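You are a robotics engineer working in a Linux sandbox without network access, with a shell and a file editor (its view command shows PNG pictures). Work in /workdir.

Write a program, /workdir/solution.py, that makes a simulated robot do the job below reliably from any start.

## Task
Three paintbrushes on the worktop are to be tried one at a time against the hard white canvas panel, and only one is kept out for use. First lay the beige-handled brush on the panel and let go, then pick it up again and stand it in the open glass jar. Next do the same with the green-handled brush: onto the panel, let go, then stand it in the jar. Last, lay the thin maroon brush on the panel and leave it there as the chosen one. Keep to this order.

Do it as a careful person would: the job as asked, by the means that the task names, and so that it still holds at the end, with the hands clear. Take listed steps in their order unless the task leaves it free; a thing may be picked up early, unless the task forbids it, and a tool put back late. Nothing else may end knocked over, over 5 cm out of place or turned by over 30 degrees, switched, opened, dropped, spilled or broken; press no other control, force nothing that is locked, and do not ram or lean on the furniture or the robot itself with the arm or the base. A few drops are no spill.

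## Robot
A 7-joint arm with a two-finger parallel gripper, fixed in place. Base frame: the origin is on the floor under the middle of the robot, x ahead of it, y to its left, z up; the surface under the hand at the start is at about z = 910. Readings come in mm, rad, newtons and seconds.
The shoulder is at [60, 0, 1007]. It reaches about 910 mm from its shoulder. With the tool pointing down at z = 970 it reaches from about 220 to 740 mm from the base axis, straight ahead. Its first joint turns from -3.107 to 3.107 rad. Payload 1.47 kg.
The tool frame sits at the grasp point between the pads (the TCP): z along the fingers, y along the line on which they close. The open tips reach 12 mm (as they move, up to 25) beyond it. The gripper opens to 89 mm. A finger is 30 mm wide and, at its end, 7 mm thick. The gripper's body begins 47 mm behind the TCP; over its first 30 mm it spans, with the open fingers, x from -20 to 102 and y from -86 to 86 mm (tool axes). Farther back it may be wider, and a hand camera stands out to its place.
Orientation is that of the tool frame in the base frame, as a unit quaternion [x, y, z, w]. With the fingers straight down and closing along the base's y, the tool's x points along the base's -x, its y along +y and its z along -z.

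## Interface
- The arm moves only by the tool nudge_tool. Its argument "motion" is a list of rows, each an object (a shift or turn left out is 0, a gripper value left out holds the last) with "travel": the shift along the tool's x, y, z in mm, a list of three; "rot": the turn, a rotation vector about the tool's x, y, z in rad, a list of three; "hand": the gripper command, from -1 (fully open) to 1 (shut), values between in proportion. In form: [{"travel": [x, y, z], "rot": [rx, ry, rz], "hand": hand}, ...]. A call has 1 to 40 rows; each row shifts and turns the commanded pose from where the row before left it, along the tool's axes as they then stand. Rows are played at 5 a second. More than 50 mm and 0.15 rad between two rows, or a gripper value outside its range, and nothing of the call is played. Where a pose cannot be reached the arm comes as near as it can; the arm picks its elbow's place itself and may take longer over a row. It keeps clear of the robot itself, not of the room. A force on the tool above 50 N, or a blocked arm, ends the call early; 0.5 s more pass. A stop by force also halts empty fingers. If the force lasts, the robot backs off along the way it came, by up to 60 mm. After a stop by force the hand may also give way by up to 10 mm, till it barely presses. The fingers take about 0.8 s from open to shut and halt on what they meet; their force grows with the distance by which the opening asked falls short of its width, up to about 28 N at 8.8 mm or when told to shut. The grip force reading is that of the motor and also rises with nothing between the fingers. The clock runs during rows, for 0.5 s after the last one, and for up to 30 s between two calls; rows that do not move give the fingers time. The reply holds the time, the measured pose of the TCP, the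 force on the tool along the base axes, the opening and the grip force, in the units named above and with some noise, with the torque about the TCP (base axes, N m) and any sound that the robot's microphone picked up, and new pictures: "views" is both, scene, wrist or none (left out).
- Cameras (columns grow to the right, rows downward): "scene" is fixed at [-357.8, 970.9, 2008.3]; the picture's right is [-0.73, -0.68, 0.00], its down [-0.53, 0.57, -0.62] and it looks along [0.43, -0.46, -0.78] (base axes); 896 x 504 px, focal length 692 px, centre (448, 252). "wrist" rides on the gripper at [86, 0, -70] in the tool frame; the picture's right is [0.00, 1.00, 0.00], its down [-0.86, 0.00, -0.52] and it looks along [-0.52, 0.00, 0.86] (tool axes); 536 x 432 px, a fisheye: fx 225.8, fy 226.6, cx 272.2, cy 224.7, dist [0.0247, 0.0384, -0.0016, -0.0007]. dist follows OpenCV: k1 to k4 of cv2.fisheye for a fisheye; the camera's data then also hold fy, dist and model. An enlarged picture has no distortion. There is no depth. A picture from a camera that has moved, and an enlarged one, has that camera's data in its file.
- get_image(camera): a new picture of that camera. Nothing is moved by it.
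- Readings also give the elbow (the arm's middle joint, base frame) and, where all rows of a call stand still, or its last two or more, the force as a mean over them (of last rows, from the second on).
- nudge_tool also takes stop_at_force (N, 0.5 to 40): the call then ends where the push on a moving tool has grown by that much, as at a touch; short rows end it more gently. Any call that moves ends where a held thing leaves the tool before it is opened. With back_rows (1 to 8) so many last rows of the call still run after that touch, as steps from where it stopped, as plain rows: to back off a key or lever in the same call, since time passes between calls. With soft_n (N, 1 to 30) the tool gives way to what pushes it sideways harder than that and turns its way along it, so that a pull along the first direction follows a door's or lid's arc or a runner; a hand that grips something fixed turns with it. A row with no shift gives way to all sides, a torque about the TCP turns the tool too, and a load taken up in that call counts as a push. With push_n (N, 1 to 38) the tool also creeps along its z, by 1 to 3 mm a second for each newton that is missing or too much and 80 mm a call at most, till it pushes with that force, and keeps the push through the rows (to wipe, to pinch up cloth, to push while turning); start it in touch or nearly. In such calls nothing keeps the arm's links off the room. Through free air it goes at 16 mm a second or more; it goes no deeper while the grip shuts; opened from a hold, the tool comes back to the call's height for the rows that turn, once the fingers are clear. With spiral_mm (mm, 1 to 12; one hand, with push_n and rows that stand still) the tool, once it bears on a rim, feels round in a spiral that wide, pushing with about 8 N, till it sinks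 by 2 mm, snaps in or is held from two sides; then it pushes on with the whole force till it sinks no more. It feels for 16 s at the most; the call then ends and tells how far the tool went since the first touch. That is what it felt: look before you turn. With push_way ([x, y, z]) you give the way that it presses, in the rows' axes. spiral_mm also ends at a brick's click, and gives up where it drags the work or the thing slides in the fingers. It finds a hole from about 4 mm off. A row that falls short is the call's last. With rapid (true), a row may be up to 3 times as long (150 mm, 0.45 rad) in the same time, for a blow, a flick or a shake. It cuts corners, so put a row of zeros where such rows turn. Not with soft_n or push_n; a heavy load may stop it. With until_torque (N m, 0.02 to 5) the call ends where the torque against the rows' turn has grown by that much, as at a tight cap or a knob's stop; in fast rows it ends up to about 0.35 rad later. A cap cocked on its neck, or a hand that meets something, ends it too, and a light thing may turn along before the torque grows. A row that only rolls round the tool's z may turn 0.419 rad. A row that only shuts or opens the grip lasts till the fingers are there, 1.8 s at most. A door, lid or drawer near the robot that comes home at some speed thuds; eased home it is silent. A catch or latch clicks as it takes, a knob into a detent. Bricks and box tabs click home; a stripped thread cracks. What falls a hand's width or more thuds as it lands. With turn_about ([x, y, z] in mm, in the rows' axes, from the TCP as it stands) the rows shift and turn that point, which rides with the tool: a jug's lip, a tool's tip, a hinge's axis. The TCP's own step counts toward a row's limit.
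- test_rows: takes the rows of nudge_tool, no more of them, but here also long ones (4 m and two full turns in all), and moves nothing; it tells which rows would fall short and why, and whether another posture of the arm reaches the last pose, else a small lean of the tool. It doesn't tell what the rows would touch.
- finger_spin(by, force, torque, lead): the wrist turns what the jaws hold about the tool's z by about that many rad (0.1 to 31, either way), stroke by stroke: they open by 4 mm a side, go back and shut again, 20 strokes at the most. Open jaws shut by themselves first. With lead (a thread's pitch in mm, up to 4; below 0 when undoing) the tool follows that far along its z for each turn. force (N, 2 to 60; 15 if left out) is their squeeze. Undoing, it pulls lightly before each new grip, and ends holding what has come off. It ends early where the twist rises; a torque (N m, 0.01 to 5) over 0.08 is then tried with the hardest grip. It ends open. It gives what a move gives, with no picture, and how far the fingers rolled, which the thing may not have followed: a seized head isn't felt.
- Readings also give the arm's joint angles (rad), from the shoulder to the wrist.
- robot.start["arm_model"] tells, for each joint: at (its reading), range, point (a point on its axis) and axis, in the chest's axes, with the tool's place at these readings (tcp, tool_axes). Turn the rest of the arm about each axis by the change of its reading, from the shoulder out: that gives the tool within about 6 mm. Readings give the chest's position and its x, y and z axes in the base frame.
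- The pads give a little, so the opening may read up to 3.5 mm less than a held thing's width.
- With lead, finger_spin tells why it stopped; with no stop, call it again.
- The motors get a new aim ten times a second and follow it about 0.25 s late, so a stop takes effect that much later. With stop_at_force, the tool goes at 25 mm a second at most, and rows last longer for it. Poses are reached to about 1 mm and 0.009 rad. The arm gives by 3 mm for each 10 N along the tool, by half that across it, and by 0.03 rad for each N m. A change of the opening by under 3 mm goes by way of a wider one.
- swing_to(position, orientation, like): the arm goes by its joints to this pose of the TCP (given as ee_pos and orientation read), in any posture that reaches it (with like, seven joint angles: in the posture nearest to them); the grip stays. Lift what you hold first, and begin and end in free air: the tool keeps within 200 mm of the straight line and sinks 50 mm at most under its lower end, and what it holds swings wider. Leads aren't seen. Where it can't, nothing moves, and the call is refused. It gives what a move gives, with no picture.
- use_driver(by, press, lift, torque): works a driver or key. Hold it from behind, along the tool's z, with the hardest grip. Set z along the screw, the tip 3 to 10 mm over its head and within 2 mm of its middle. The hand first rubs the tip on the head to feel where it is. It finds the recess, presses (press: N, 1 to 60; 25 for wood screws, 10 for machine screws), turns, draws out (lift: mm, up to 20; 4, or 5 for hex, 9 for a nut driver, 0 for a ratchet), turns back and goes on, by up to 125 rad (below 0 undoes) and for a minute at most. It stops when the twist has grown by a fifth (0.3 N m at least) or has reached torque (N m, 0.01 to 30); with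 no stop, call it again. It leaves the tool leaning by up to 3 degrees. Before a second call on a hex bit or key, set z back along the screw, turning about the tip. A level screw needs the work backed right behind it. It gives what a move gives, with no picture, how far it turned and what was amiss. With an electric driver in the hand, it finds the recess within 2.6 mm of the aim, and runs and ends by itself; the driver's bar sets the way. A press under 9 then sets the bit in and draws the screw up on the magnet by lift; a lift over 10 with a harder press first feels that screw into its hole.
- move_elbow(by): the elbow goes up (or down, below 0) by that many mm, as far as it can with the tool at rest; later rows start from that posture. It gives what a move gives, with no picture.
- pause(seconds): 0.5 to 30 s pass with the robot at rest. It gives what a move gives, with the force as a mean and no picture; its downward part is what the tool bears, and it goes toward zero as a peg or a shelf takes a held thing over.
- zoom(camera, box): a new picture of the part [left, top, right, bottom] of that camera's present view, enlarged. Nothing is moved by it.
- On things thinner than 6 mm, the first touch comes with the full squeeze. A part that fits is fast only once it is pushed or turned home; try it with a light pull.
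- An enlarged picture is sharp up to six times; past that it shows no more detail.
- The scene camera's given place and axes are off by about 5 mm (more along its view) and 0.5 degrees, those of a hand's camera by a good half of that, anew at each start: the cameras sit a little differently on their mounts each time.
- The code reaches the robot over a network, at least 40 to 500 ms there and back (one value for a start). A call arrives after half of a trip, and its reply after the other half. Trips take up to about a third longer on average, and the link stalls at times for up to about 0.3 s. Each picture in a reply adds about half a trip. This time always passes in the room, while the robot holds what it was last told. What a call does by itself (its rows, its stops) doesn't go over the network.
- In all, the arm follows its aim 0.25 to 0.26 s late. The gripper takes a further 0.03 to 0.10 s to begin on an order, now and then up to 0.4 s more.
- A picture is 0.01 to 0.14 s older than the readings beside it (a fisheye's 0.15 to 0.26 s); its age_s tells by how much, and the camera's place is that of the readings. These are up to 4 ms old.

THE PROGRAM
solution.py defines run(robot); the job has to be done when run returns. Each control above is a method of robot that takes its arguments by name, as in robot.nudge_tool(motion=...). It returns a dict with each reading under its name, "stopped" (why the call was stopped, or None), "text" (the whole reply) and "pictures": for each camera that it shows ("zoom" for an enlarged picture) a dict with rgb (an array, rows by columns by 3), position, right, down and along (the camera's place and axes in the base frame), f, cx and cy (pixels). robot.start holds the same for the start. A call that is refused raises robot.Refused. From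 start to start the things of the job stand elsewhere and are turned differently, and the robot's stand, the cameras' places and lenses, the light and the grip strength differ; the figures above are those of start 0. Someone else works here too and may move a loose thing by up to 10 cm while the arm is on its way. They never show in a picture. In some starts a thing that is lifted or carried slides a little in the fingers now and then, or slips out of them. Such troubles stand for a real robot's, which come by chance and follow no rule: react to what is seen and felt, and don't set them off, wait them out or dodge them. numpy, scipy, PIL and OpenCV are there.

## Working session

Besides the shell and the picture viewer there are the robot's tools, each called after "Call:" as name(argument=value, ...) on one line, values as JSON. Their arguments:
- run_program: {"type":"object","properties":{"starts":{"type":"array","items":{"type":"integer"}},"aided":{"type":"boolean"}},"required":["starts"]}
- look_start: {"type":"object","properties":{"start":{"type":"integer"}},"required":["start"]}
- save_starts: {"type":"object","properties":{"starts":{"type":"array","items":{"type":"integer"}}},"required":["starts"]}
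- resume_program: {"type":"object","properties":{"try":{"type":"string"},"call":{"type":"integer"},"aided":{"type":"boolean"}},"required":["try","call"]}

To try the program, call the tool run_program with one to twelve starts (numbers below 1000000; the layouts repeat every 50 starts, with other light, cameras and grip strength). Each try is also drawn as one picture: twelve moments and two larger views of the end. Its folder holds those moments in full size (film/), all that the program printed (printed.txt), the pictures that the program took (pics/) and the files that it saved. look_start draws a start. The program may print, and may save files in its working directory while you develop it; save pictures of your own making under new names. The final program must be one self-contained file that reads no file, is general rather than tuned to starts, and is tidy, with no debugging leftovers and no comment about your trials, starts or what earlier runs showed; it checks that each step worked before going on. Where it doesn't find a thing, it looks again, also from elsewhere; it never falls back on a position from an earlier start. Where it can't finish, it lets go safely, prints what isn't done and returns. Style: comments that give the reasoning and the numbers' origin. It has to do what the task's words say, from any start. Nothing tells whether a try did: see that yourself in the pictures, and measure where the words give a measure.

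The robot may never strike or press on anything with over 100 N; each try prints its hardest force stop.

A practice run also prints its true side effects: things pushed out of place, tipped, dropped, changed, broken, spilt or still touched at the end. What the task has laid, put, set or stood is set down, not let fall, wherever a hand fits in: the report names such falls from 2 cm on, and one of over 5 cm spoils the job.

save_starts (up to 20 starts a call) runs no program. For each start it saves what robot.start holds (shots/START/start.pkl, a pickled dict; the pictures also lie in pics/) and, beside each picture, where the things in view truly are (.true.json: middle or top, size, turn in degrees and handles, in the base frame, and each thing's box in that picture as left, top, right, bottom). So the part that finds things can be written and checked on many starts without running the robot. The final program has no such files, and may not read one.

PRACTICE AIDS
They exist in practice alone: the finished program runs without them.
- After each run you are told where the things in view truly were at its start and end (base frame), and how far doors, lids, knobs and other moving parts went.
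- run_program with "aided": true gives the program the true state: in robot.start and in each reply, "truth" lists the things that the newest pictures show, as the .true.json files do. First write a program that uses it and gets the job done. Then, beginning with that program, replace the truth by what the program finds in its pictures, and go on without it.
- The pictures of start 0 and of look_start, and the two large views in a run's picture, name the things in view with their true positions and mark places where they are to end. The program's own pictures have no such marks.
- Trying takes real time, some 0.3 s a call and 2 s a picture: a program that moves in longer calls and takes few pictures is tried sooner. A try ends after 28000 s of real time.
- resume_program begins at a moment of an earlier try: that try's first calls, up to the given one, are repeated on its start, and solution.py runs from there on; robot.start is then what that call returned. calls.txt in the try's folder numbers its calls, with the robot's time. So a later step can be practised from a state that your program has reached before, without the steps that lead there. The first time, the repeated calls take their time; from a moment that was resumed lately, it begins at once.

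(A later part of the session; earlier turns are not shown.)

View /workdir/dev/m.png

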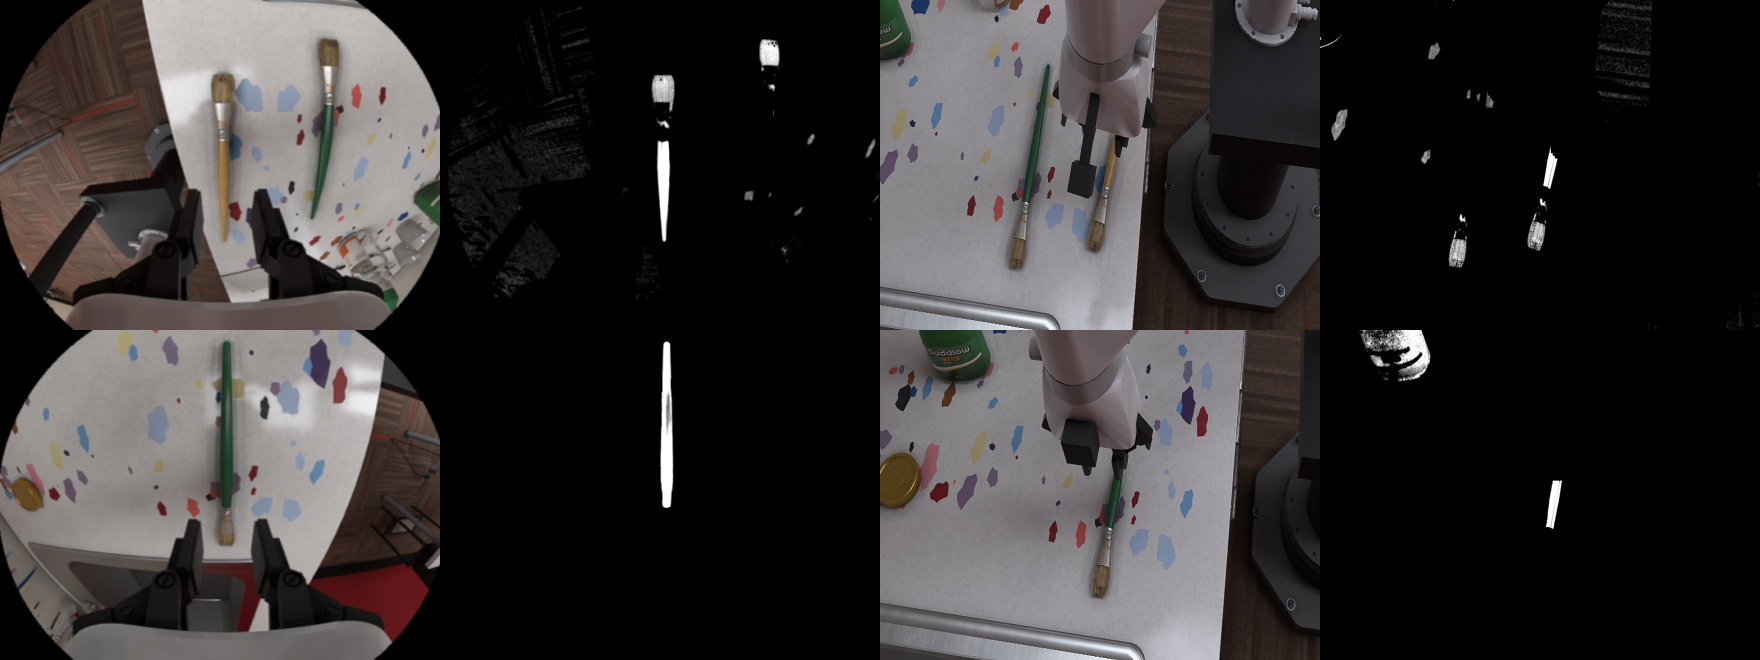

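```bash
cd /workdir/dev; wc -l parts/*.py; cat build.sh; cat parts/1_base.py
```

```text
  386 parts/1_base.py
  325 parts/2_find.py
  256 parts/3_plan.py
   67 parts/4_hand.py
  334 parts/5_job.py
 1368 total
#!/bin/sh
cd /workdir/dev
if [ "$1" = final ]; then cat parts/*.py > ../solution.py; else cat parts/*.py debug.py > ../solution.py; fi
python -m py_compile ../solution.py && wc -l ../solution.py
"""Try three paintbrushes on a canvas panel: stand two in a jar, leave the third.

The hand first surveys the worktop and calibrates both cameras on its paint
splashes. Every later step is planned against a model of what was seen, looked
at again just before contact, ended by touch, and checked in new pictures.

Lengths are in mm and angles in rad, in the base frame unless noted otherwise.
"""

import itertools
from collections import namedtuple

import cv2
import numpy as np
from scipy.optimize import least_squares
from scipy.spatial.transform import Rotation

# ----------------------------------------------------------------------------
# Dimensions. The worktop's height and the gripper's figures are from the task's
# description; the sizes of things and furniture are measured in pictures.
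# ----------------------------------------------------------------------------

TOP = 910.0                  # height of the worktop
WALL = 620.0                 # from the worktop's front edge to the wall
SHELF, SHELF_Z = 375.0, 1380.0   # the shelf's front, from that edge, and its underside
PANEL = (178.0, 127.0, 4.0)  # length, width, thickness
JAR_RADIUS, JAR_RIM, JAR_FLOOR = 36.0, TOP + 103.0, TOP + 4.0
JAR_MOUTH = 24.5             # inner radius of the neck
FULL_OPENING = 89.0
UP = np.array([0.0, 0.0, 1.0])


class Setback(Exception):
    """A step did not work out; the job looks around and tries it again."""


# ----------------------------------------------------------------------------
# Geometry. All of it works on single vectors and on stacks of them alike.
# ----------------------------------------------------------------------------

def norm(v):
    return np.linalg.norm(v, axis=-1)


def unit(v):
    return v / np.maximum(norm(v), 1e-9)[..., None]


def heading(angle):
    """Level unit vector at this angle from the base's x."""
    return np.stack([np.cos(angle), np.sin(angle), np.zeros_like(angle)], -1)


def bearing(v):
    return np.arctan2(v[..., 1], v[..., 0])


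def at_height(p, z):
    return np.asarray(p, float) * [1, 1, 0] + np.multiply.outer(z, UP)


def apply(R, v):
    return np.einsum("...ij,...j->...i", R, v)


def turn_between(R0, R1):
    """Rotation vector, in base axes, that takes R0 to R1."""
    return Rotation.from_matrix(R1 @ np.swapaxes(R0, -1, -2)).as_rotvec()


def ramp(x, low, high):
    return np.clip((x - low) / (high - low), 0, 1)


def combinations(*options):
    """Every combination of the options, as one array for each of them."""
    return [np.array(column) for column in zip(*itertools.product(*options))]


# ----------------------------------------------------------------------------
# The arm
# ----------------------------------------------------------------------------

def tip_reach(opening):
    """How far the fingertips stand beyond the TCP.

    The fingers swing on 55 mm links; this gives the stated 12 mm when open and
    25 mm when nearly shut.
    """
    return np.sqrt(55.0 ** 2 - (opening / 2 - 9.0) ** 2) - 30.0


def hand_balls(opening):
    """The hand as balls (x, y, z, radius) in the tool frame, the pads first."""
    half, tip = opening / 2, tip_reach(opening)
    pads = [(x, side * (half + 5.5), tip - back, 5.5)
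            for side in (1, -1) for x in (-9, 0, 9) for back in (6, 15, 24)]
    links = [(x, side * y, z, r) for side in (1, -1) for x, y, z, r in (
        (-6, half + 11, tip - 38, 11), (6, half + 11, tip - 38, 11),
        (0, half + 19, tip - 58, 18), (0, 0.65 * half + 41, 0.6 * tip - 76, 18),
        (0, 29, -68, 24), (0, 20, -97, 35), (0, 15, -126, 39), (0, 44, -160, 14))]
    body = [(0, 0, -68, 24), (0, 0, -160, 44), (-45, 0, -95, 29)]
    camera = [(91, 0, -78, 20), (68, 0, -92, 12), (48, 0, -108, 12)]
    return np.array(pads + links + body + camera, float)


PAD_BALLS = 18
PAD = np.array([0.0, 0.0, 18.0])   # where the pads hold what they took off a surface


def place_balls(balls, p, R):
    """Balls given in the tool frame, for tool poses p, R."""
    centres = p[..., None, :] + balls[..., :3] @ np.swapaxes(R, -1, -2)
    radii = np.broadcast_to(balls[..., 3:], centres.shape[:-1] + (1,))
    return np.concatenate([centres, radii], -1)


class Arm:
    """Kinematics from robot.start["arm_model"], for stacks of postures."""

    def __init__(self, start):
        model, chest = start["arm_model"], np.array(start["chest position"])
        self.rest = np.array(model["at"])
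        self.low, self.high = np.array(model["range"]).T
        self.axes = unit(np.array(model["axis"], float))
        self.points = np.array(model["point"]) + chest
        self.tcp = np.array(model["tcp"]) + chest
        self.tool = np.array(model["tool_axes"]).T
        self.shoulder = self.points[1]

    def forward(self, q):
        """TCP, tool axes, and each joint's point and axis."""
        R = np.broadcast_to(np.eye(3), (len(q), 3, 3))
        shift, points, axes = np.zeros((len(q), 3)), [], []
        for point, axis, angle in zip(self.points, self.axes, (q - self.rest).T):
            points.append(R @ point + shift)
            axes.append(R @ axis)
            K, angle = np.cross(np.eye(3), axis), angle[:, None, None]
            R = R @ (np.eye(3) + np.sin(angle) * K + (1 - np.cos(angle)) * (K @ K))
            shift = points[-1] - R @ point
        return R @ self.tcp + shift, R @ self.tool, np.stack(points, 1), np.stack(axes, 1)

    def solve(self, p, R, q, rounds):
        """Postures for the poses by least joint motion, as nudge_tool finds them.

        With R = None the tool may turn as it likes.
        """
        lever = 300.0    # weighs mm against rad: about the length of a link
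        for _ in range(rounds):
            tcp, tool, points, axes = self.forward(q)
            error = np.hstack([(p - tcp) / lever, turn_between(tool, tool if R is None else R)])
            J = np.concatenate([np.cross(axes, tcp[:, None] - points) / lever, axes], -1)
            if R is None:
                J[..., 3:] *= 0.1
            gram = np.swapaxes(J, 1, 2) @ J + 1e-3 * np.eye(6)
            step = (J @ np.linalg.solve(gram, error[..., None]))[..., 0]
            q = q + step / np.maximum(1, np.abs(step).max(1, keepdims=True) / 0.5)
        return q, norm(error) < 0.005

    def postures(self, p, R):
        """Several postures for each pose: the index of the pose, and the joints."""
        index, swivel, wrist = combinations(range(len(p)), (-0.8, 0.0, 0.8), (0.9, -0.7))
        q = np.tile([0, 0.2, 0, 1.5, 0, 0, 0.0], (len(index), 1))
        q[:, 0] = bearing(p[index] - 200 * R[index, :, 2] - self.shoulder) + swivel
        q[:, 2], q[:, 5] = -swivel, wrist
        # Start the last joint at the roll that suits the pose best.
        spin = np.swapaxes(self.forward(q)[1], 1, 2) @ R[index]
        q[:, 6] = np.arctan2(spin[:, 1, 0] - spin[:, 0, 1], spin[:, 0, 0] + spin[:, 1, 1])
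        q, found = self.solve(p[index], R[index], q, 22)
        middle = (self.low + self.high) / 2
        q = (q - middle + np.pi) % (2 * np.pi) + middle - np.pi
        found &= self.slack(q) > 0
        return index[found], q[found]

    def slack(self, q):
        """How far the joints are from their stops, and the elbow from stretched or folded."""
        stops = np.minimum(q - self.low, self.high - q).min(-1) - 0.12
        return np.minimum(stops, np.minimum(q[..., 3] - 0.22, 2.75 - q[..., 3]))

    def balls(self, q):
        """The links as balls, sized from pictures of the arm."""
        _, _, P, A = self.forward(q)
        wrist, forearm = P[:, 4], A[:, 4]
        crown, flange = P[:, 6] - 95 * A[:, 6], P[:, 6] - 30 * A[:, 6]
        links = [(P[:, 1], P[:, 2] - 50 * A[:, 3], 70),
                 (P[:, 3] - 70 * A[:, 3], P[:, 3] + 20 * A[:, 3], 60),
                 (wrist - 280 * forearm, wrist - 140 * forearm, 52),
                 (wrist - 110 * forearm - 35 * A[:, 5], wrist - 60 * A[:, 5], 46),
                 (wrist, crown, 49), (wrist, flange, 46), (crown, flange, 46)]
        return np.stack([np.column_stack([a + t * (b - a), np.full(len(q), radius)])
                         for a, b, radius in links for t in (0, 0.5, 1)], 1)


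# ----------------------------------------------------------------------------
# Pictures
# ----------------------------------------------------------------------------

def interpolate(image, pixels):
    """An image's values at these pixels; 0 outside it."""
    flat = pixels.astype(np.float32).reshape(-1, 2)
    # remap wants a map of under 32767 columns, so the list is folded into rows.
    folded = np.resize(flat, (len(flat) // 1024 + 1, 1024, 2))
    values = cv2.remap(np.asarray(image, np.float32), folded, None, cv2.INTER_LINEAR)
    values = values.reshape((-1,) + image.shape[2:])[:len(flat)]
    return values.reshape(pixels.shape[:-1] + image.shape[2:])


class Lens:
    """Where a camera is and how it maps points to pixels."""

    def __init__(self, data, correction):
        self.data = data
        self.fisheye = data.get("model") == "fisheye"
        self.focal = np.array([data["f"], data.get("fy", data["f"])])
        self.centre = np.array([data["cx"], data["cy"]])
        self.size = np.array(data["rgb"].shape[1::-1])
        self.correct(correction)

    def correct(self, correction):
        """Shift and turn the stated pose, along the camera's own axes."""
        stated = np.column_stack([self.data[k] for k in ("right", "down", "along")])
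        self.position = self.data["position"] + stated @ correction[:3]
        self.axes = stated @ Rotation.from_rotvec(correction[3:]).as_matrix()

    def bend(self, angle):
        """A fisheye's picture radius, in focal lengths, for an angle off its axis."""
        return angle * np.polyval([*self.data["dist"][::-1], 1], angle ** 2)

    def project(self, points):
        local = (points - self.position) @ self.axes
        flat, depth = local[..., :2], local[..., 2]
        if self.fisheye:
            angle = np.arctan2(norm(flat), depth)
            flat, valid = unit(flat) * self.bend(angle)[..., None], angle < 1.1
        else:
            flat, valid = flat / np.maximum(depth, 1)[..., None], depth > 1
        return np.where(valid[..., None], self.centre + self.focal * flat, -1e4)

    def rays(self, pixels):
        flat = (pixels - self.centre) / self.focal
        if self.fisheye:
            table = np.linspace(0, 1.5, 300)
            angle = np.interp(norm(flat), self.bend(table), table)
            flat = unit(flat) * np.tan(angle)[..., None]
        return unit(flat @ self.axes[:, :2].T + self.axes[:, 2])

    def on_level(self, pixels, z):
        rays = self.rays(pixels)
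        return self.position + rays * ((z - self.position[2]) / rays[..., 2:])


class View(Lens):
    """A picture, with the parts masked that the robot itself covers."""

    def __init__(self, camera, data, correction, robot_balls):
        super().__init__(data, correction)
        self.camera = camera
        self.matches = {}
        pixels = np.stack(np.meshgrid(*[np.arange(0.5, n, 2) for n in self.size]), -1)
        rays, centres = self.rays(pixels), robot_balls[:, :3] - self.position
        # A ball hides the rays within its cone; 2 mm are added for the model's error.
        cone = np.sqrt(np.maximum(norm(centres) ** 2 - (robot_balls[:, 3] + 2) ** 2, 1))
        free = (rays @ centres.T < cone).all(-1) & (rays @ self.axes[:, 2] > np.cos(1.08))
        self.free = cv2.resize(free.astype(np.float32), tuple(self.size))
        # Colours are kept as log ratios to the worktop's white, the commonest bright
        # colour. That takes out each camera's exposure and cast.
        rgb = data["rgb"].astype(np.float32) + 8
        room = rgb[::2, ::2][free] if free.any() else rgb[0]
        grey = room.min(1)
        low, high = np.percentile(grey, (65, 92))
        self.shade = np.log(rgb / np.median(room[(grey >= low) & (grey <= high)], 0))

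    def match(self, colour):
        """How well each pixel fits the colour, from 0 to 1."""
        if colour not in self.matches:
            red, green, blue = np.moveaxis(self.shade, 2, 0)
            chroma = (red - (green + blue) / 2) + 0.866j * (green - blue)
            chroma = chroma * np.exp(-1j * np.radians(colour.hue))
            light = self.shade.mean(2)
            fit = (ramp(chroma.real, 0.3 * colour.strength, colour.strength)
                   * ramp(colour.spread * chroma.real + 0.08 - np.abs(chroma.imag), 0, 0.08)
                   * ramp(light - colour.darkest, 0, 0.2) * ramp(colour.lightest - light, 0, 0.3))
            self.matches[colour] = fit.astype(np.float32)
        return self.matches[colour]

    def sample(self, image, points):
        return interpolate(image, self.project(points))

    def sees(self, points):
        return self.sample(self.free, points) > 0.99


class Grid:
    """A level raster of points about a centre, for pictures seen from straight above."""

    def __init__(self, centre, along, half_sizes, step):
        self.step, self.along, self.across = step, along, np.cross(UP, along)
        a, b = np.meshgrid(*[np.arange(-h, h + step, step) for h in half_sizes])
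        self.flat = (at_height(centre, 0.0) + a[..., None] * along
                     + b[..., None] * self.across)

    def points(self, z):
        return self.flat + z * UP

    def point(self, column, row, z):
        steps = np.multiply.outer(column, self.along) + np.multiply.outer(row, self.across)
        return self.flat[0, 0] + self.step * steps + z * UP

    def sample(self, image, points):
        axes = np.column_stack([self.along, self.across]) / self.step
        return interpolate(image, (points - self.flat[0, 0]) @ axes)


def find_front_edge(views):
    """The worktop's front edge: its inward normal and its distance from the base.

    It is the longest straight line with the dark floor on the robot's side and
    the white top beyond.
    """
    angles, distances = np.radians(np.arange(-180, 180)), np.arange(150, 560, 4.0)
    inward, along = heading(angles), heading(angles + np.pi / 2)
    points = (inward[:, None, None] * distances[:, None, None] + TOP * UP
              + along[:, None, None] * np.arange(-500, 501, 20.0)[:, None])
    rise = 0
    for view in views:
        white = view.sample(np.minimum(np.exp(view.shade.min(2)), 1), points)
        seen = view.sees(points)
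        rise = rise + ((white[:, 4:] - white[:, :-4]) * (seen[:, 4:] & seen[:, :-4])).sum(2)
    a, d = np.unravel_index(np.argmax(rise), rise.shape)
    return inward[a], distances[d + 2]


def match_splashes(views, grid):
    """Pixels that show the same spot of the worktop, for each pair of views."""
    half, reach = 16, 24     # in grid steps; the reach covers the scene camera's error
    points = grid.points(TOP)
    maps = [cv2.GaussianBlur(v.sample(v.shade, points), (0, 0), 1) for v in views]
    box = np.ones((2 * half + 5,) * 2, np.uint8)
    whole = [cv2.erode(np.uint8(v.sees(points)), box, borderValue=0) for v in views]
    pairs = []
    for i, j in itertools.combinations(range(len(views)), 2):
        room = np.pad((whole[i] & whole[j])[half + reach:-half - reach,
                                            half + reach:-half - reach], half + reach)
        corners = cv2.goodFeaturesToTrack(maps[i].mean(2), 80, 0.02, half, mask=room,
                                          blockSize=half)
        found = []
        for x, y in [] if corners is None else corners[:, 0].astype(int):
            patch = maps[i][y - half:y + half + 1, x - half:x + half + 1]
            area = maps[j][y - half - reach:y + half + reach + 1,
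                           x - half - reach:x + half + reach + 1]
            fit = cv2.matchTemplate(area, patch, cv2.TM_CCOEFF_NORMED)
            _, best, _, (u, v) = cv2.minMaxLoc(fit[1:-1, 1:-1])
            if best > 0.92:
                # A parabola through the peak and its neighbours refines the match.
                du, dv = [(c - a) / (2 * (2 * b - a - c) + 1e-9)
                          for a, b, c in (fit[v + 1, u:u + 3], fit[v:v + 3, u + 1])]
                found.append((x, y, x + u + 1 + du - reach, y + v + 1 + dv - reach))
        if found:
            x0, y0, x1, y1 = np.array(found).T
            pairs.append((views[i], views[i].project(grid.point(x0, y0, TOP)),
                          views[j], views[j].project(grid.point(x1, y1, TOP))))
    return pairs


def calibrate(views, grid):
    """Corrections to both cameras' poses that make all views agree on the worktop."""
    # The stated errors: 5 mm and 0.5 degrees (more along the view), the hand's half that.
    spread = np.array([3, 3, 3, .005, .005, .005, 5, 5, 10, .009, .009, .009])
    pairs = match_splashes(views, grid)

    def corrections(x):
        return {"wrist": (x * spread)[:6], "scene": (x * spread)[6:]}

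    def misfit(x):
        for view in views:
            view.correct(corrections(x)[view.camera])
        gaps = [(a.on_level(pa, TOP) - b.on_level(pb, TOP))[:, :2].ravel()
                for a, pa, b, pb in pairs]
        return np.concatenate(gaps + [0.5 * x])

    # The wide first pass finds the basin; the second drops matches on raised things.
    x = np.zeros(12)
    for scale in (4.0, 0.6):
        x = least_squares(misfit, x, loss="cauchy", f_scale=scale).x
    misfit(x)
    return corrections(x)
```

```bash
cd /workdir/dev; cat parts/2_find.py
```

```text
# ----------------------------------------------------------------------------
# Finding things. Each finder scores a shape against all given views at once, so
# glare or a hidden part in one view does no harm.
# ----------------------------------------------------------------------------

# Hue in degrees, its tolerance as a slope, the chroma that counts in full, and
# the limits of lightness; all in the log ratios of View.shade.
Colour = namedtuple("Colour", "hue spread strength darkest lightest")
BEIGE = Colour(42, 0.12, 0.42, -1.1, 0.3)
GREEN = Colour(143, 0.35, 0.30, -2.6, 0.0)
MAROON = Colour(0, 0.35, 0.10, -2.6, -0.25)
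ORANGE = Colour(35, 0.15, 0.90, -1.9, 0.1)

# Outline: the radius at distances from the brush's middle, from tail to bristles.
# The coloured handle ends at the ferrule.
Brush = namedtuple("Brush", "name colour stations radii ferrule")
FLAT = (-120, -50, 0, 20, 53, 65, 93, 120), (3.0, 5.2, 6.5, 6.8, 5.2, 5.2, 9.5, 11.0), 53
THIN = (-100, -50, 0, 20, 54, 86, 100), (2.0, 3.1, 4.1, 4.3, 3.4, 2.6, 2.6), 54
BEIGE_BRUSH = Brush("beige brush", BEIGE, *FLAT)
GREEN_BRUSH = Brush("green brush", GREEN, *FLAT)
MAROON_BRUSH = Brush("maroon brush", MAROON, *THIN)

# A brush's middle and its axis toward the bristles, or the panel's middle and
# its long side.
Pose = namedtuple("Pose", "centre axis")

RANDOM = np.random.default_rng(0)


def radius_at(brush, s):
    return np.interp(s, brush.stations, brush.radii)


def along(pose, s):
    """Points at these distances along the axis."""
    return pose.centre[..., None, :] + np.asarray(s)[:, None] * pose.axis[..., None, :]


def climb(score, guesses, steps):
    """The best parameters near the guesses, by a random search that narrows."""
    for scale in (1.0, 1.0, 0.6, 0.35, 0.2, 0.1):
        best = guesses[np.argsort(-score(guesses))[:6]]
        noise = RANDOM.normal(size=(30,) + best.shape) * np.multiply(steps, scale)
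        guesses = np.vstack([best, *(best + noise)])
    return guesses[np.argmax(score(guesses))]


def peaks(score, count, radius):
    """The highest (column, row, value) of a map, at least radius cells apart."""
    score, found = score.astype(np.float32), []
    for _ in range(count):
        _, value, _, place = cv2.minMaxLoc(score)
        found.append((*place, value))
        cv2.circle(score, place, int(radius), -1.0, -1)
    return found


def blend(views, points, read):
    """Mean of read(view) over the views that see each point."""
    total, count = 0, 0
    for view in views:
        seen = view.sees(points)
        total, count = total + seen * read(view), count + seen
    # The added half view keeps what only one view shows from counting in full.
    return total / (count + 0.5)


def brush_evidence(brush, views, pose):
    """A score for placing a brush at the poses, and the share of its handle that fits.

    The handle has to have its colour, with none of it on either side. The head
    has to stand out from its sides, which tells it from the tail. The steps at
    the tail, the ferrule and the bristles' tip fix the place along the axis.
    """
    tail, tip = brush.stations[0], brush.stations[-1]
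    inward = np.array([5, 1.5, -1.5, -5])
    parts = [np.linspace(tail + 4, brush.ferrule - 4, 24), tail + inward, brush.ferrule - inward,
             np.linspace(brush.ferrule + 12, tip - 8, 6), tip - 1 - inward]
    s, cuts = np.concatenate(parts), np.cumsum([len(part) for part in parts])
    radius, axis = radius_at(brush, s)[:, None], along(pose, s)
    offsets = np.hstack([radius * [-0.6, 0, 0.6], (radius + 2.5) * [-1, 1]])
    score = shown = visible = 0
    for view in views:
        side = unit(np.cross(pose.axis[..., None, :], axis - view.position))
        points = axis[..., None, :] + offsets[..., None] * side[..., None, :]
        colour = view.sample(view.match(brush.colour), points[..., :cuts[2], :, :])
        shade = view.sample(view.shade, points[..., cuts[2]:, :, :])
        contrast = norm(shade[..., :3, None, :] - shade[..., None, 3:, :]).min(-1).mean(-1)
        fit = np.concatenate([colour[..., :3].mean(-1) - colour[..., 3:].max(-1),
                              ramp(contrast, 0.15, 0.6)], -1)
        fits, seen = np.split(fit, cuts[:-1], -1), np.split(view.sees(axis), cuts[:-1], -1)
        # Means rather than sums, or a pose would gain by sliding into view.
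        for k, weight in ((0, 1.0), (3, 0.25)):
            score = score + weight * (fits[k] * seen[k]).sum(-1) / (seen[k].sum(-1) + 1)
        for k, weight in ((1, 0.35), (2, 0.35), (4, 0.2)):
            step = fits[k] @ [0.5, 0.5, -0.5, -0.5]
            score = score + weight * (step - 0.25) * seen[k].all(-1)
        shown, visible = shown + (fits[0] * seen[0]).sum(-1), visible + seen[0].sum(-1)
    return score, shown / (visible + 4)


def on_panel(panel, point, margin):
    offset = point - panel.centre
    return ((np.abs(offset @ panel.axis) < PANEL[0] / 2 - margin)
            & (np.abs(offset @ np.cross(UP, panel.axis)) < PANEL[1] / 2 - margin))


def find_lying_brush(brush, views, grid, panel):
    """A brush that lies on the worktop or on the panel."""
    rest = TOP + radius_at(brush, 20)
    colour = colour_at(views, brush.colour, grid.points(rest + PANEL[2] / 2))
    # A bar as long as the handle, less its flanks, is tried in every direction.
    angles, bar = np.radians(np.arange(0, 180, 4)), Grid(0 * UP, grid.along, (80, 80), grid.step)
    scores = []
    for angle in angles:
        length, width = np.abs(bar.flat @ heading(angle)), np.abs(bar.flat @ heading(angle + np.pi / 2))
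        core, flank = (length < 75) & (width < 4), (length < 75) & (width > 9) & (width < 15)
        scores.append(cv2.filter2D(colour, -1, core / core.sum() - flank / flank.sum()))
    scores, guesses = np.array(scores), []
    for column, row, _ in peaks(scores.max(0), 4, 40 / grid.step):
        for angle in angles[scores[:, row, column].argmax()] + np.array([0, np.pi]):
            for shift in range(-6, 70, 3):    # the handle's middle is behind the brush's
                centre = grid.point(column, row, 0.0) + shift * heading(angle)
                guesses.append((*centre[:2], angle))

    def pose_of(x):
        raised = PANEL[2] * on_panel(panel, at_height(x, TOP), 0) if panel else 0
        return Pose(at_height(x, rest + raised + 0 * x[..., 2]), heading(x[..., 2]))

    best = climb(lambda x: brush_evidence(brush, views, pose_of(x))[0],
                 np.array(guesses), (2, 2, 0.025))
    return pose_of(best), brush_evidence(brush, views, pose_of(best))[1]


def find_held_brush(brush, views, grasp, p, R):
    """How a brush sits in the fingers now, in the tool frame.

    Between the flat pads it can slide, shift and pivot in the tool's x-z plane.
    """
    grip = grasp.centre + ((PAD - grasp.centre) @ grasp.axis) * grasp.axis
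    normal = np.cross([0, 1, 0], grasp.axis)

    def in_hand(x):
        slide, shift, pivot, aside = np.moveaxis(x[..., None], -2, 0)
        axis = np.cos(pivot) * grasp.axis + np.sin(pivot) * normal
        reach = slide + (grasp.centre - grip) @ grasp.axis
        return Pose(grip + shift * normal + reach * axis + aside * [0, 1, 0], axis)

    def pose_of(x):
        return Pose(p + in_hand(x).centre @ R.T, in_hand(x).axis @ R.T)

    # The hand's camera lies in that plane and hardly sees a pivot. Where the
    # scene camera doesn't either, a slight pull keeps the grasp as it was.
    def score(x):
        return brush_evidence(brush, views, pose_of(x))[0] - 0.05 * norm(x / (15, 3, 0.08, 3))

    guesses = np.column_stack(combinations(range(-48, 49, 3), (0,), np.arange(-15, 16) * 0.025, (0,)))
    best = climb(score, guesses, (2, 1, 0.015, 0.7))
    return in_hand(best * (1, 1, 1, 0)), brush_evidence(brush, views, pose_of(best))[1]


def find_standing_brush(brush, views, jar):
    """A brush with its tail on the jar's floor and its handle through the mouth."""
    def within(offset, radius):
        return offset * np.minimum(1, radius / (norm(offset) + 1e-9))[..., None]

    def pose_of(x):
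        level = np.eye(2, 3)
        tail = at_height(jar, JAR_FLOOR) + within(x[..., :2], JAR_RADIUS - 3) @ level
        axis = unit(at_height(jar, JAR_RIM) + within(x[..., 2:], JAR_MOUTH - 2) @ level - tail)
        return Pose(tail - brush.stations[0] * axis, axis)

    a, b = combinations(*[np.radians(np.arange(0, 360, 10))] * 2)
    guesses = np.hstack([29 * heading(a)[:, :2], 18 * heading(b)[:, :2]])
    best = climb(lambda x: brush_evidence(brush, views, pose_of(x))[0], guesses, (4, 4, 2, 2))
    return pose_of(best), brush_evidence(brush, views, pose_of(best))[1]


def edge_directions(views, grid, z, full, thin_lines=False):
    """Edges in the level z as complex numbers of twice their normal's angle.

    Doubling makes both sides of a line add up. A contrast of `full` for each
    grid step counts in full, so that bold splashes don't outweigh faint edges.
    """
    points = grid.points(z)

    def read(view):
        light = view.sample(view.shade.mean(2), points)
        if thin_lines:
            disc = cv2.getStructuringElement(cv2.MORPH_ELLIPSE, (5, 5))
            light = cv2.morphologyEx(light, cv2.MORPH_BLACKHAT, disc)
        light = cv2.GaussianBlur(light, (0, 0), 0.7)
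        slope = (cv2.Sobel(light, -1, 1, 0) + 1j * cv2.Sobel(light, -1, 0, 1)) / 8
        return slope ** 2 / (np.abs(slope) ** 2 + full ** 2)

    return blend(views, points, read)


def correlate(image, template):
    """Agreement of a real or complex map with a template, at each place."""
    return sum(cv2.filter2D(np.float32(part(image)), -1, np.float32(part(template)),
                            borderType=cv2.BORDER_CONSTANT)
               for part in (np.real, np.imag) if part(template).any())


def plane(half, step):
    """Places about a template's middle, as complex numbers."""
    ticks = np.arange(-(half // step), half // step + 1) * step
    return ticks + 1j * ticks[:, None]


def bell(distance, width):
    """A band along an outline, with a sum of 1."""
    band = np.exp(-0.5 * (distance / width) ** 2)
    return band / band.sum()


def ring_score(views, grid, rings, full, thin_lines):
    """How well each place fits as the middle of level rings, given as (height, radius)."""
    place = plane(40, grid.step)
    return np.mean([correlate(edge_directions(views, grid, TOP + height, full, thin_lines),
                              bell(np.abs(place) - radius, 1.4) * np.exp(2j * np.angle(place)))
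                    for height, radius in rings], 0)


def find_jar(views, grid):
    """The glass shows as thin dark rings at its rim and at the bead below it."""
    (column, row, value), = peaks(ring_score(views, grid, ((102, 26), (88, 28)), 0.04, True), 1, 0)
    return grid.point(column, row, TOP), value


def find_panel(views, grid, guess=None):
    """The panel is as white as the worktop: it is four faint edges around a blank."""
    points = grid.points(TOP + PANEL[2] / 2)
    edges = edge_directions(views, grid, TOP + PANEL[2] / 2, 0.015)
    seen = blend(views, points, lambda view: 1.0)
    dark = blend(views, points, lambda view: ramp(view.sample(view.shade.min(2), points), -0.6, -0.9))
    blank = (seen > 0) * np.maximum(1 - 0.6 * np.abs(edges) - dark, 0)
    # The best place for each turn of the outline is a first guess.
    place, guesses = plane(115, grid.step), [(*guess.centre[:2], bearing(guess.axis))] if guess else []
    for angle in np.radians(np.arange(0, 180, 3)):
        turned = place * np.exp(-1j * angle)
        a, b = np.abs(turned.real) - PANEL[0] / 2, np.abs(turned.imag) - PANEL[1] / 2
        outside = np.maximum(a, b)
        outline = (bell(outside, 1.5) - bell(outside + 6, 1.5)) * np.sign(a - b) * np.exp(2j * angle)
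        fit = correlate(edges, outline) * correlate(blank, (outside < -5) / np.sum(outside < -5))
        guesses += [(*grid.point(column, row, 0.0)[:2], bearing(grid.along) + angle)
                    for column, row, _ in peaks(fit, 3, 20)]
    # Points on the four sides and inside, as complex numbers along and across the panel.
    normals, t = 1j ** np.arange(4)[:, None], np.linspace(-0.95, 0.95, 24)
    sides = normals * (np.array([PANEL[:2], PANEL[1::-1]] * 2) / 2 @ [np.ones(24), 1j * t])
    inside = (80 * t[::2] + 55j * t[::2, None]).ravel()

    def score(x):
        turn = np.exp(1j * x[:, 2, None, None])

        def at(image, local):
            spot = x[:, 0, None, None] + 1j * x[:, 1, None, None] + turn * local
            return grid.sample(image, np.stack([spot.real, spot.imag, 0 * spot.real], -1))

        def edge(local):
            expected = (turn * normals * np.exp(-1j * bearing(grid.along))) ** 2
            return at(edges.real, local) * expected.real + at(edges.imag, local) * expected.imag

        # No such edge may run just inside, which keeps the fit off the panel's shadow.
        fit = (edge(sides) - np.maximum(edge(sides - 4.5 * normals), 0)).mean(-1)
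        # The roots make four faint sides worth more than two bold ones.
        fit = np.sqrt(np.maximum(fit, 0) / (at(seen, sides).mean(-1) + 0.2)).mean(-1) ** 2
        return fit * at(blank, inside).mean((1, 2))

    best = climb(score, np.array(guesses), (1.5, 1.5, 0.015))
    return Pose(at_height(best, TOP + PANEL[2]), heading(best[2])), score(best[None])[0]


def colour_at(views, colour, points):
    return blend(views, points, lambda view: view.sample(view.match(colour), points))


def column_score(views, grid, slices):
    """How well each place fits a stack of discs, given as (colour, height, radius)."""
    place, score = plane(40, grid.step), 1
    for colour, height, radius in slices:
        disc = np.abs(place) < radius
        score = score * correlate(colour_at(views, colour, grid.points(TOP + height)), disc / disc.sum())
    return np.maximum(score, 0) ** (1 / len(slices))


def cylinder(centre, radius, bottom, top):
    """An upright obstacle, with its heights counted from the worktop."""
    return (*centre[:2], radius, TOP + bottom, TOP + top)


def find_bystanders(views, grid, jar):
    """Cylinders around the things that stand higher than a fingertip."""
    cylinders, taken = [], [jar]

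    def claim(score, least):
        # Two things can't stand within 55 mm of each other.
        for place in taken:
            score = score * (norm(grid.points(TOP) - place) > 55)
        (column, row, value), = peaks(score, 1, 0)
        if value > least:
            taken.append(grid.point(column, row, TOP))
        return taken[-1:] if value > least else []

    for mister in claim(column_score(views, grid, ((GREEN, 70, 25), (GREEN, 100, 25),
                                                   (GREEN, 130, 14), (ORANGE, 162, 14))), 0.2):
        # Its orange trigger and nozzle tell which way its flat body and head lie.
        ways = heading(np.radians(np.arange(0, 360, 5)))
        marks = [colour_at(views, ORANGE, mister + out * ways + height * UP)
                 for out, height in ((42, 162), (42, 175), (40, 186), (52, 214))]
        way = ways[np.argmax(cv2.blur(np.sum(marks, 0), (1, 3)))]
        cylinders += [cylinder(mister + out * way, 28, 0, 120) for out in (-14, 14)]
        cylinders += [cylinder(mister + out * way, 21, 120, 226) for out in (-24, -2, 20, 42)]
    for pump in claim(column_score(views, grid, ((GREEN, 90, 40), (GREEN, 115, 40))), 0.2):
        # Its white spout can't be told from the wall, so it gets room on all sides.
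        cylinders += [cylinder(pump, 48, 0, 200), cylinder(pump, 78, 165, 200)]
    for stamp in claim(column_score(views, grid, ((BEIGE, 15, 14), (BEIGE, 62, 12))), 0.2):
        cylinders += [cylinder(stamp, 35, 0, 25), cylinder(stamp, 20, 0, 80)]
    cups = ring_score(views, grid, ((52, 30), (1, 22)), 0.02, False)
    for cup in claim(cups, 0.15) + claim(cups, 0.15):
        cylinders.append(cylinder(cup, 32, 0, 53))
    return cylinders
```

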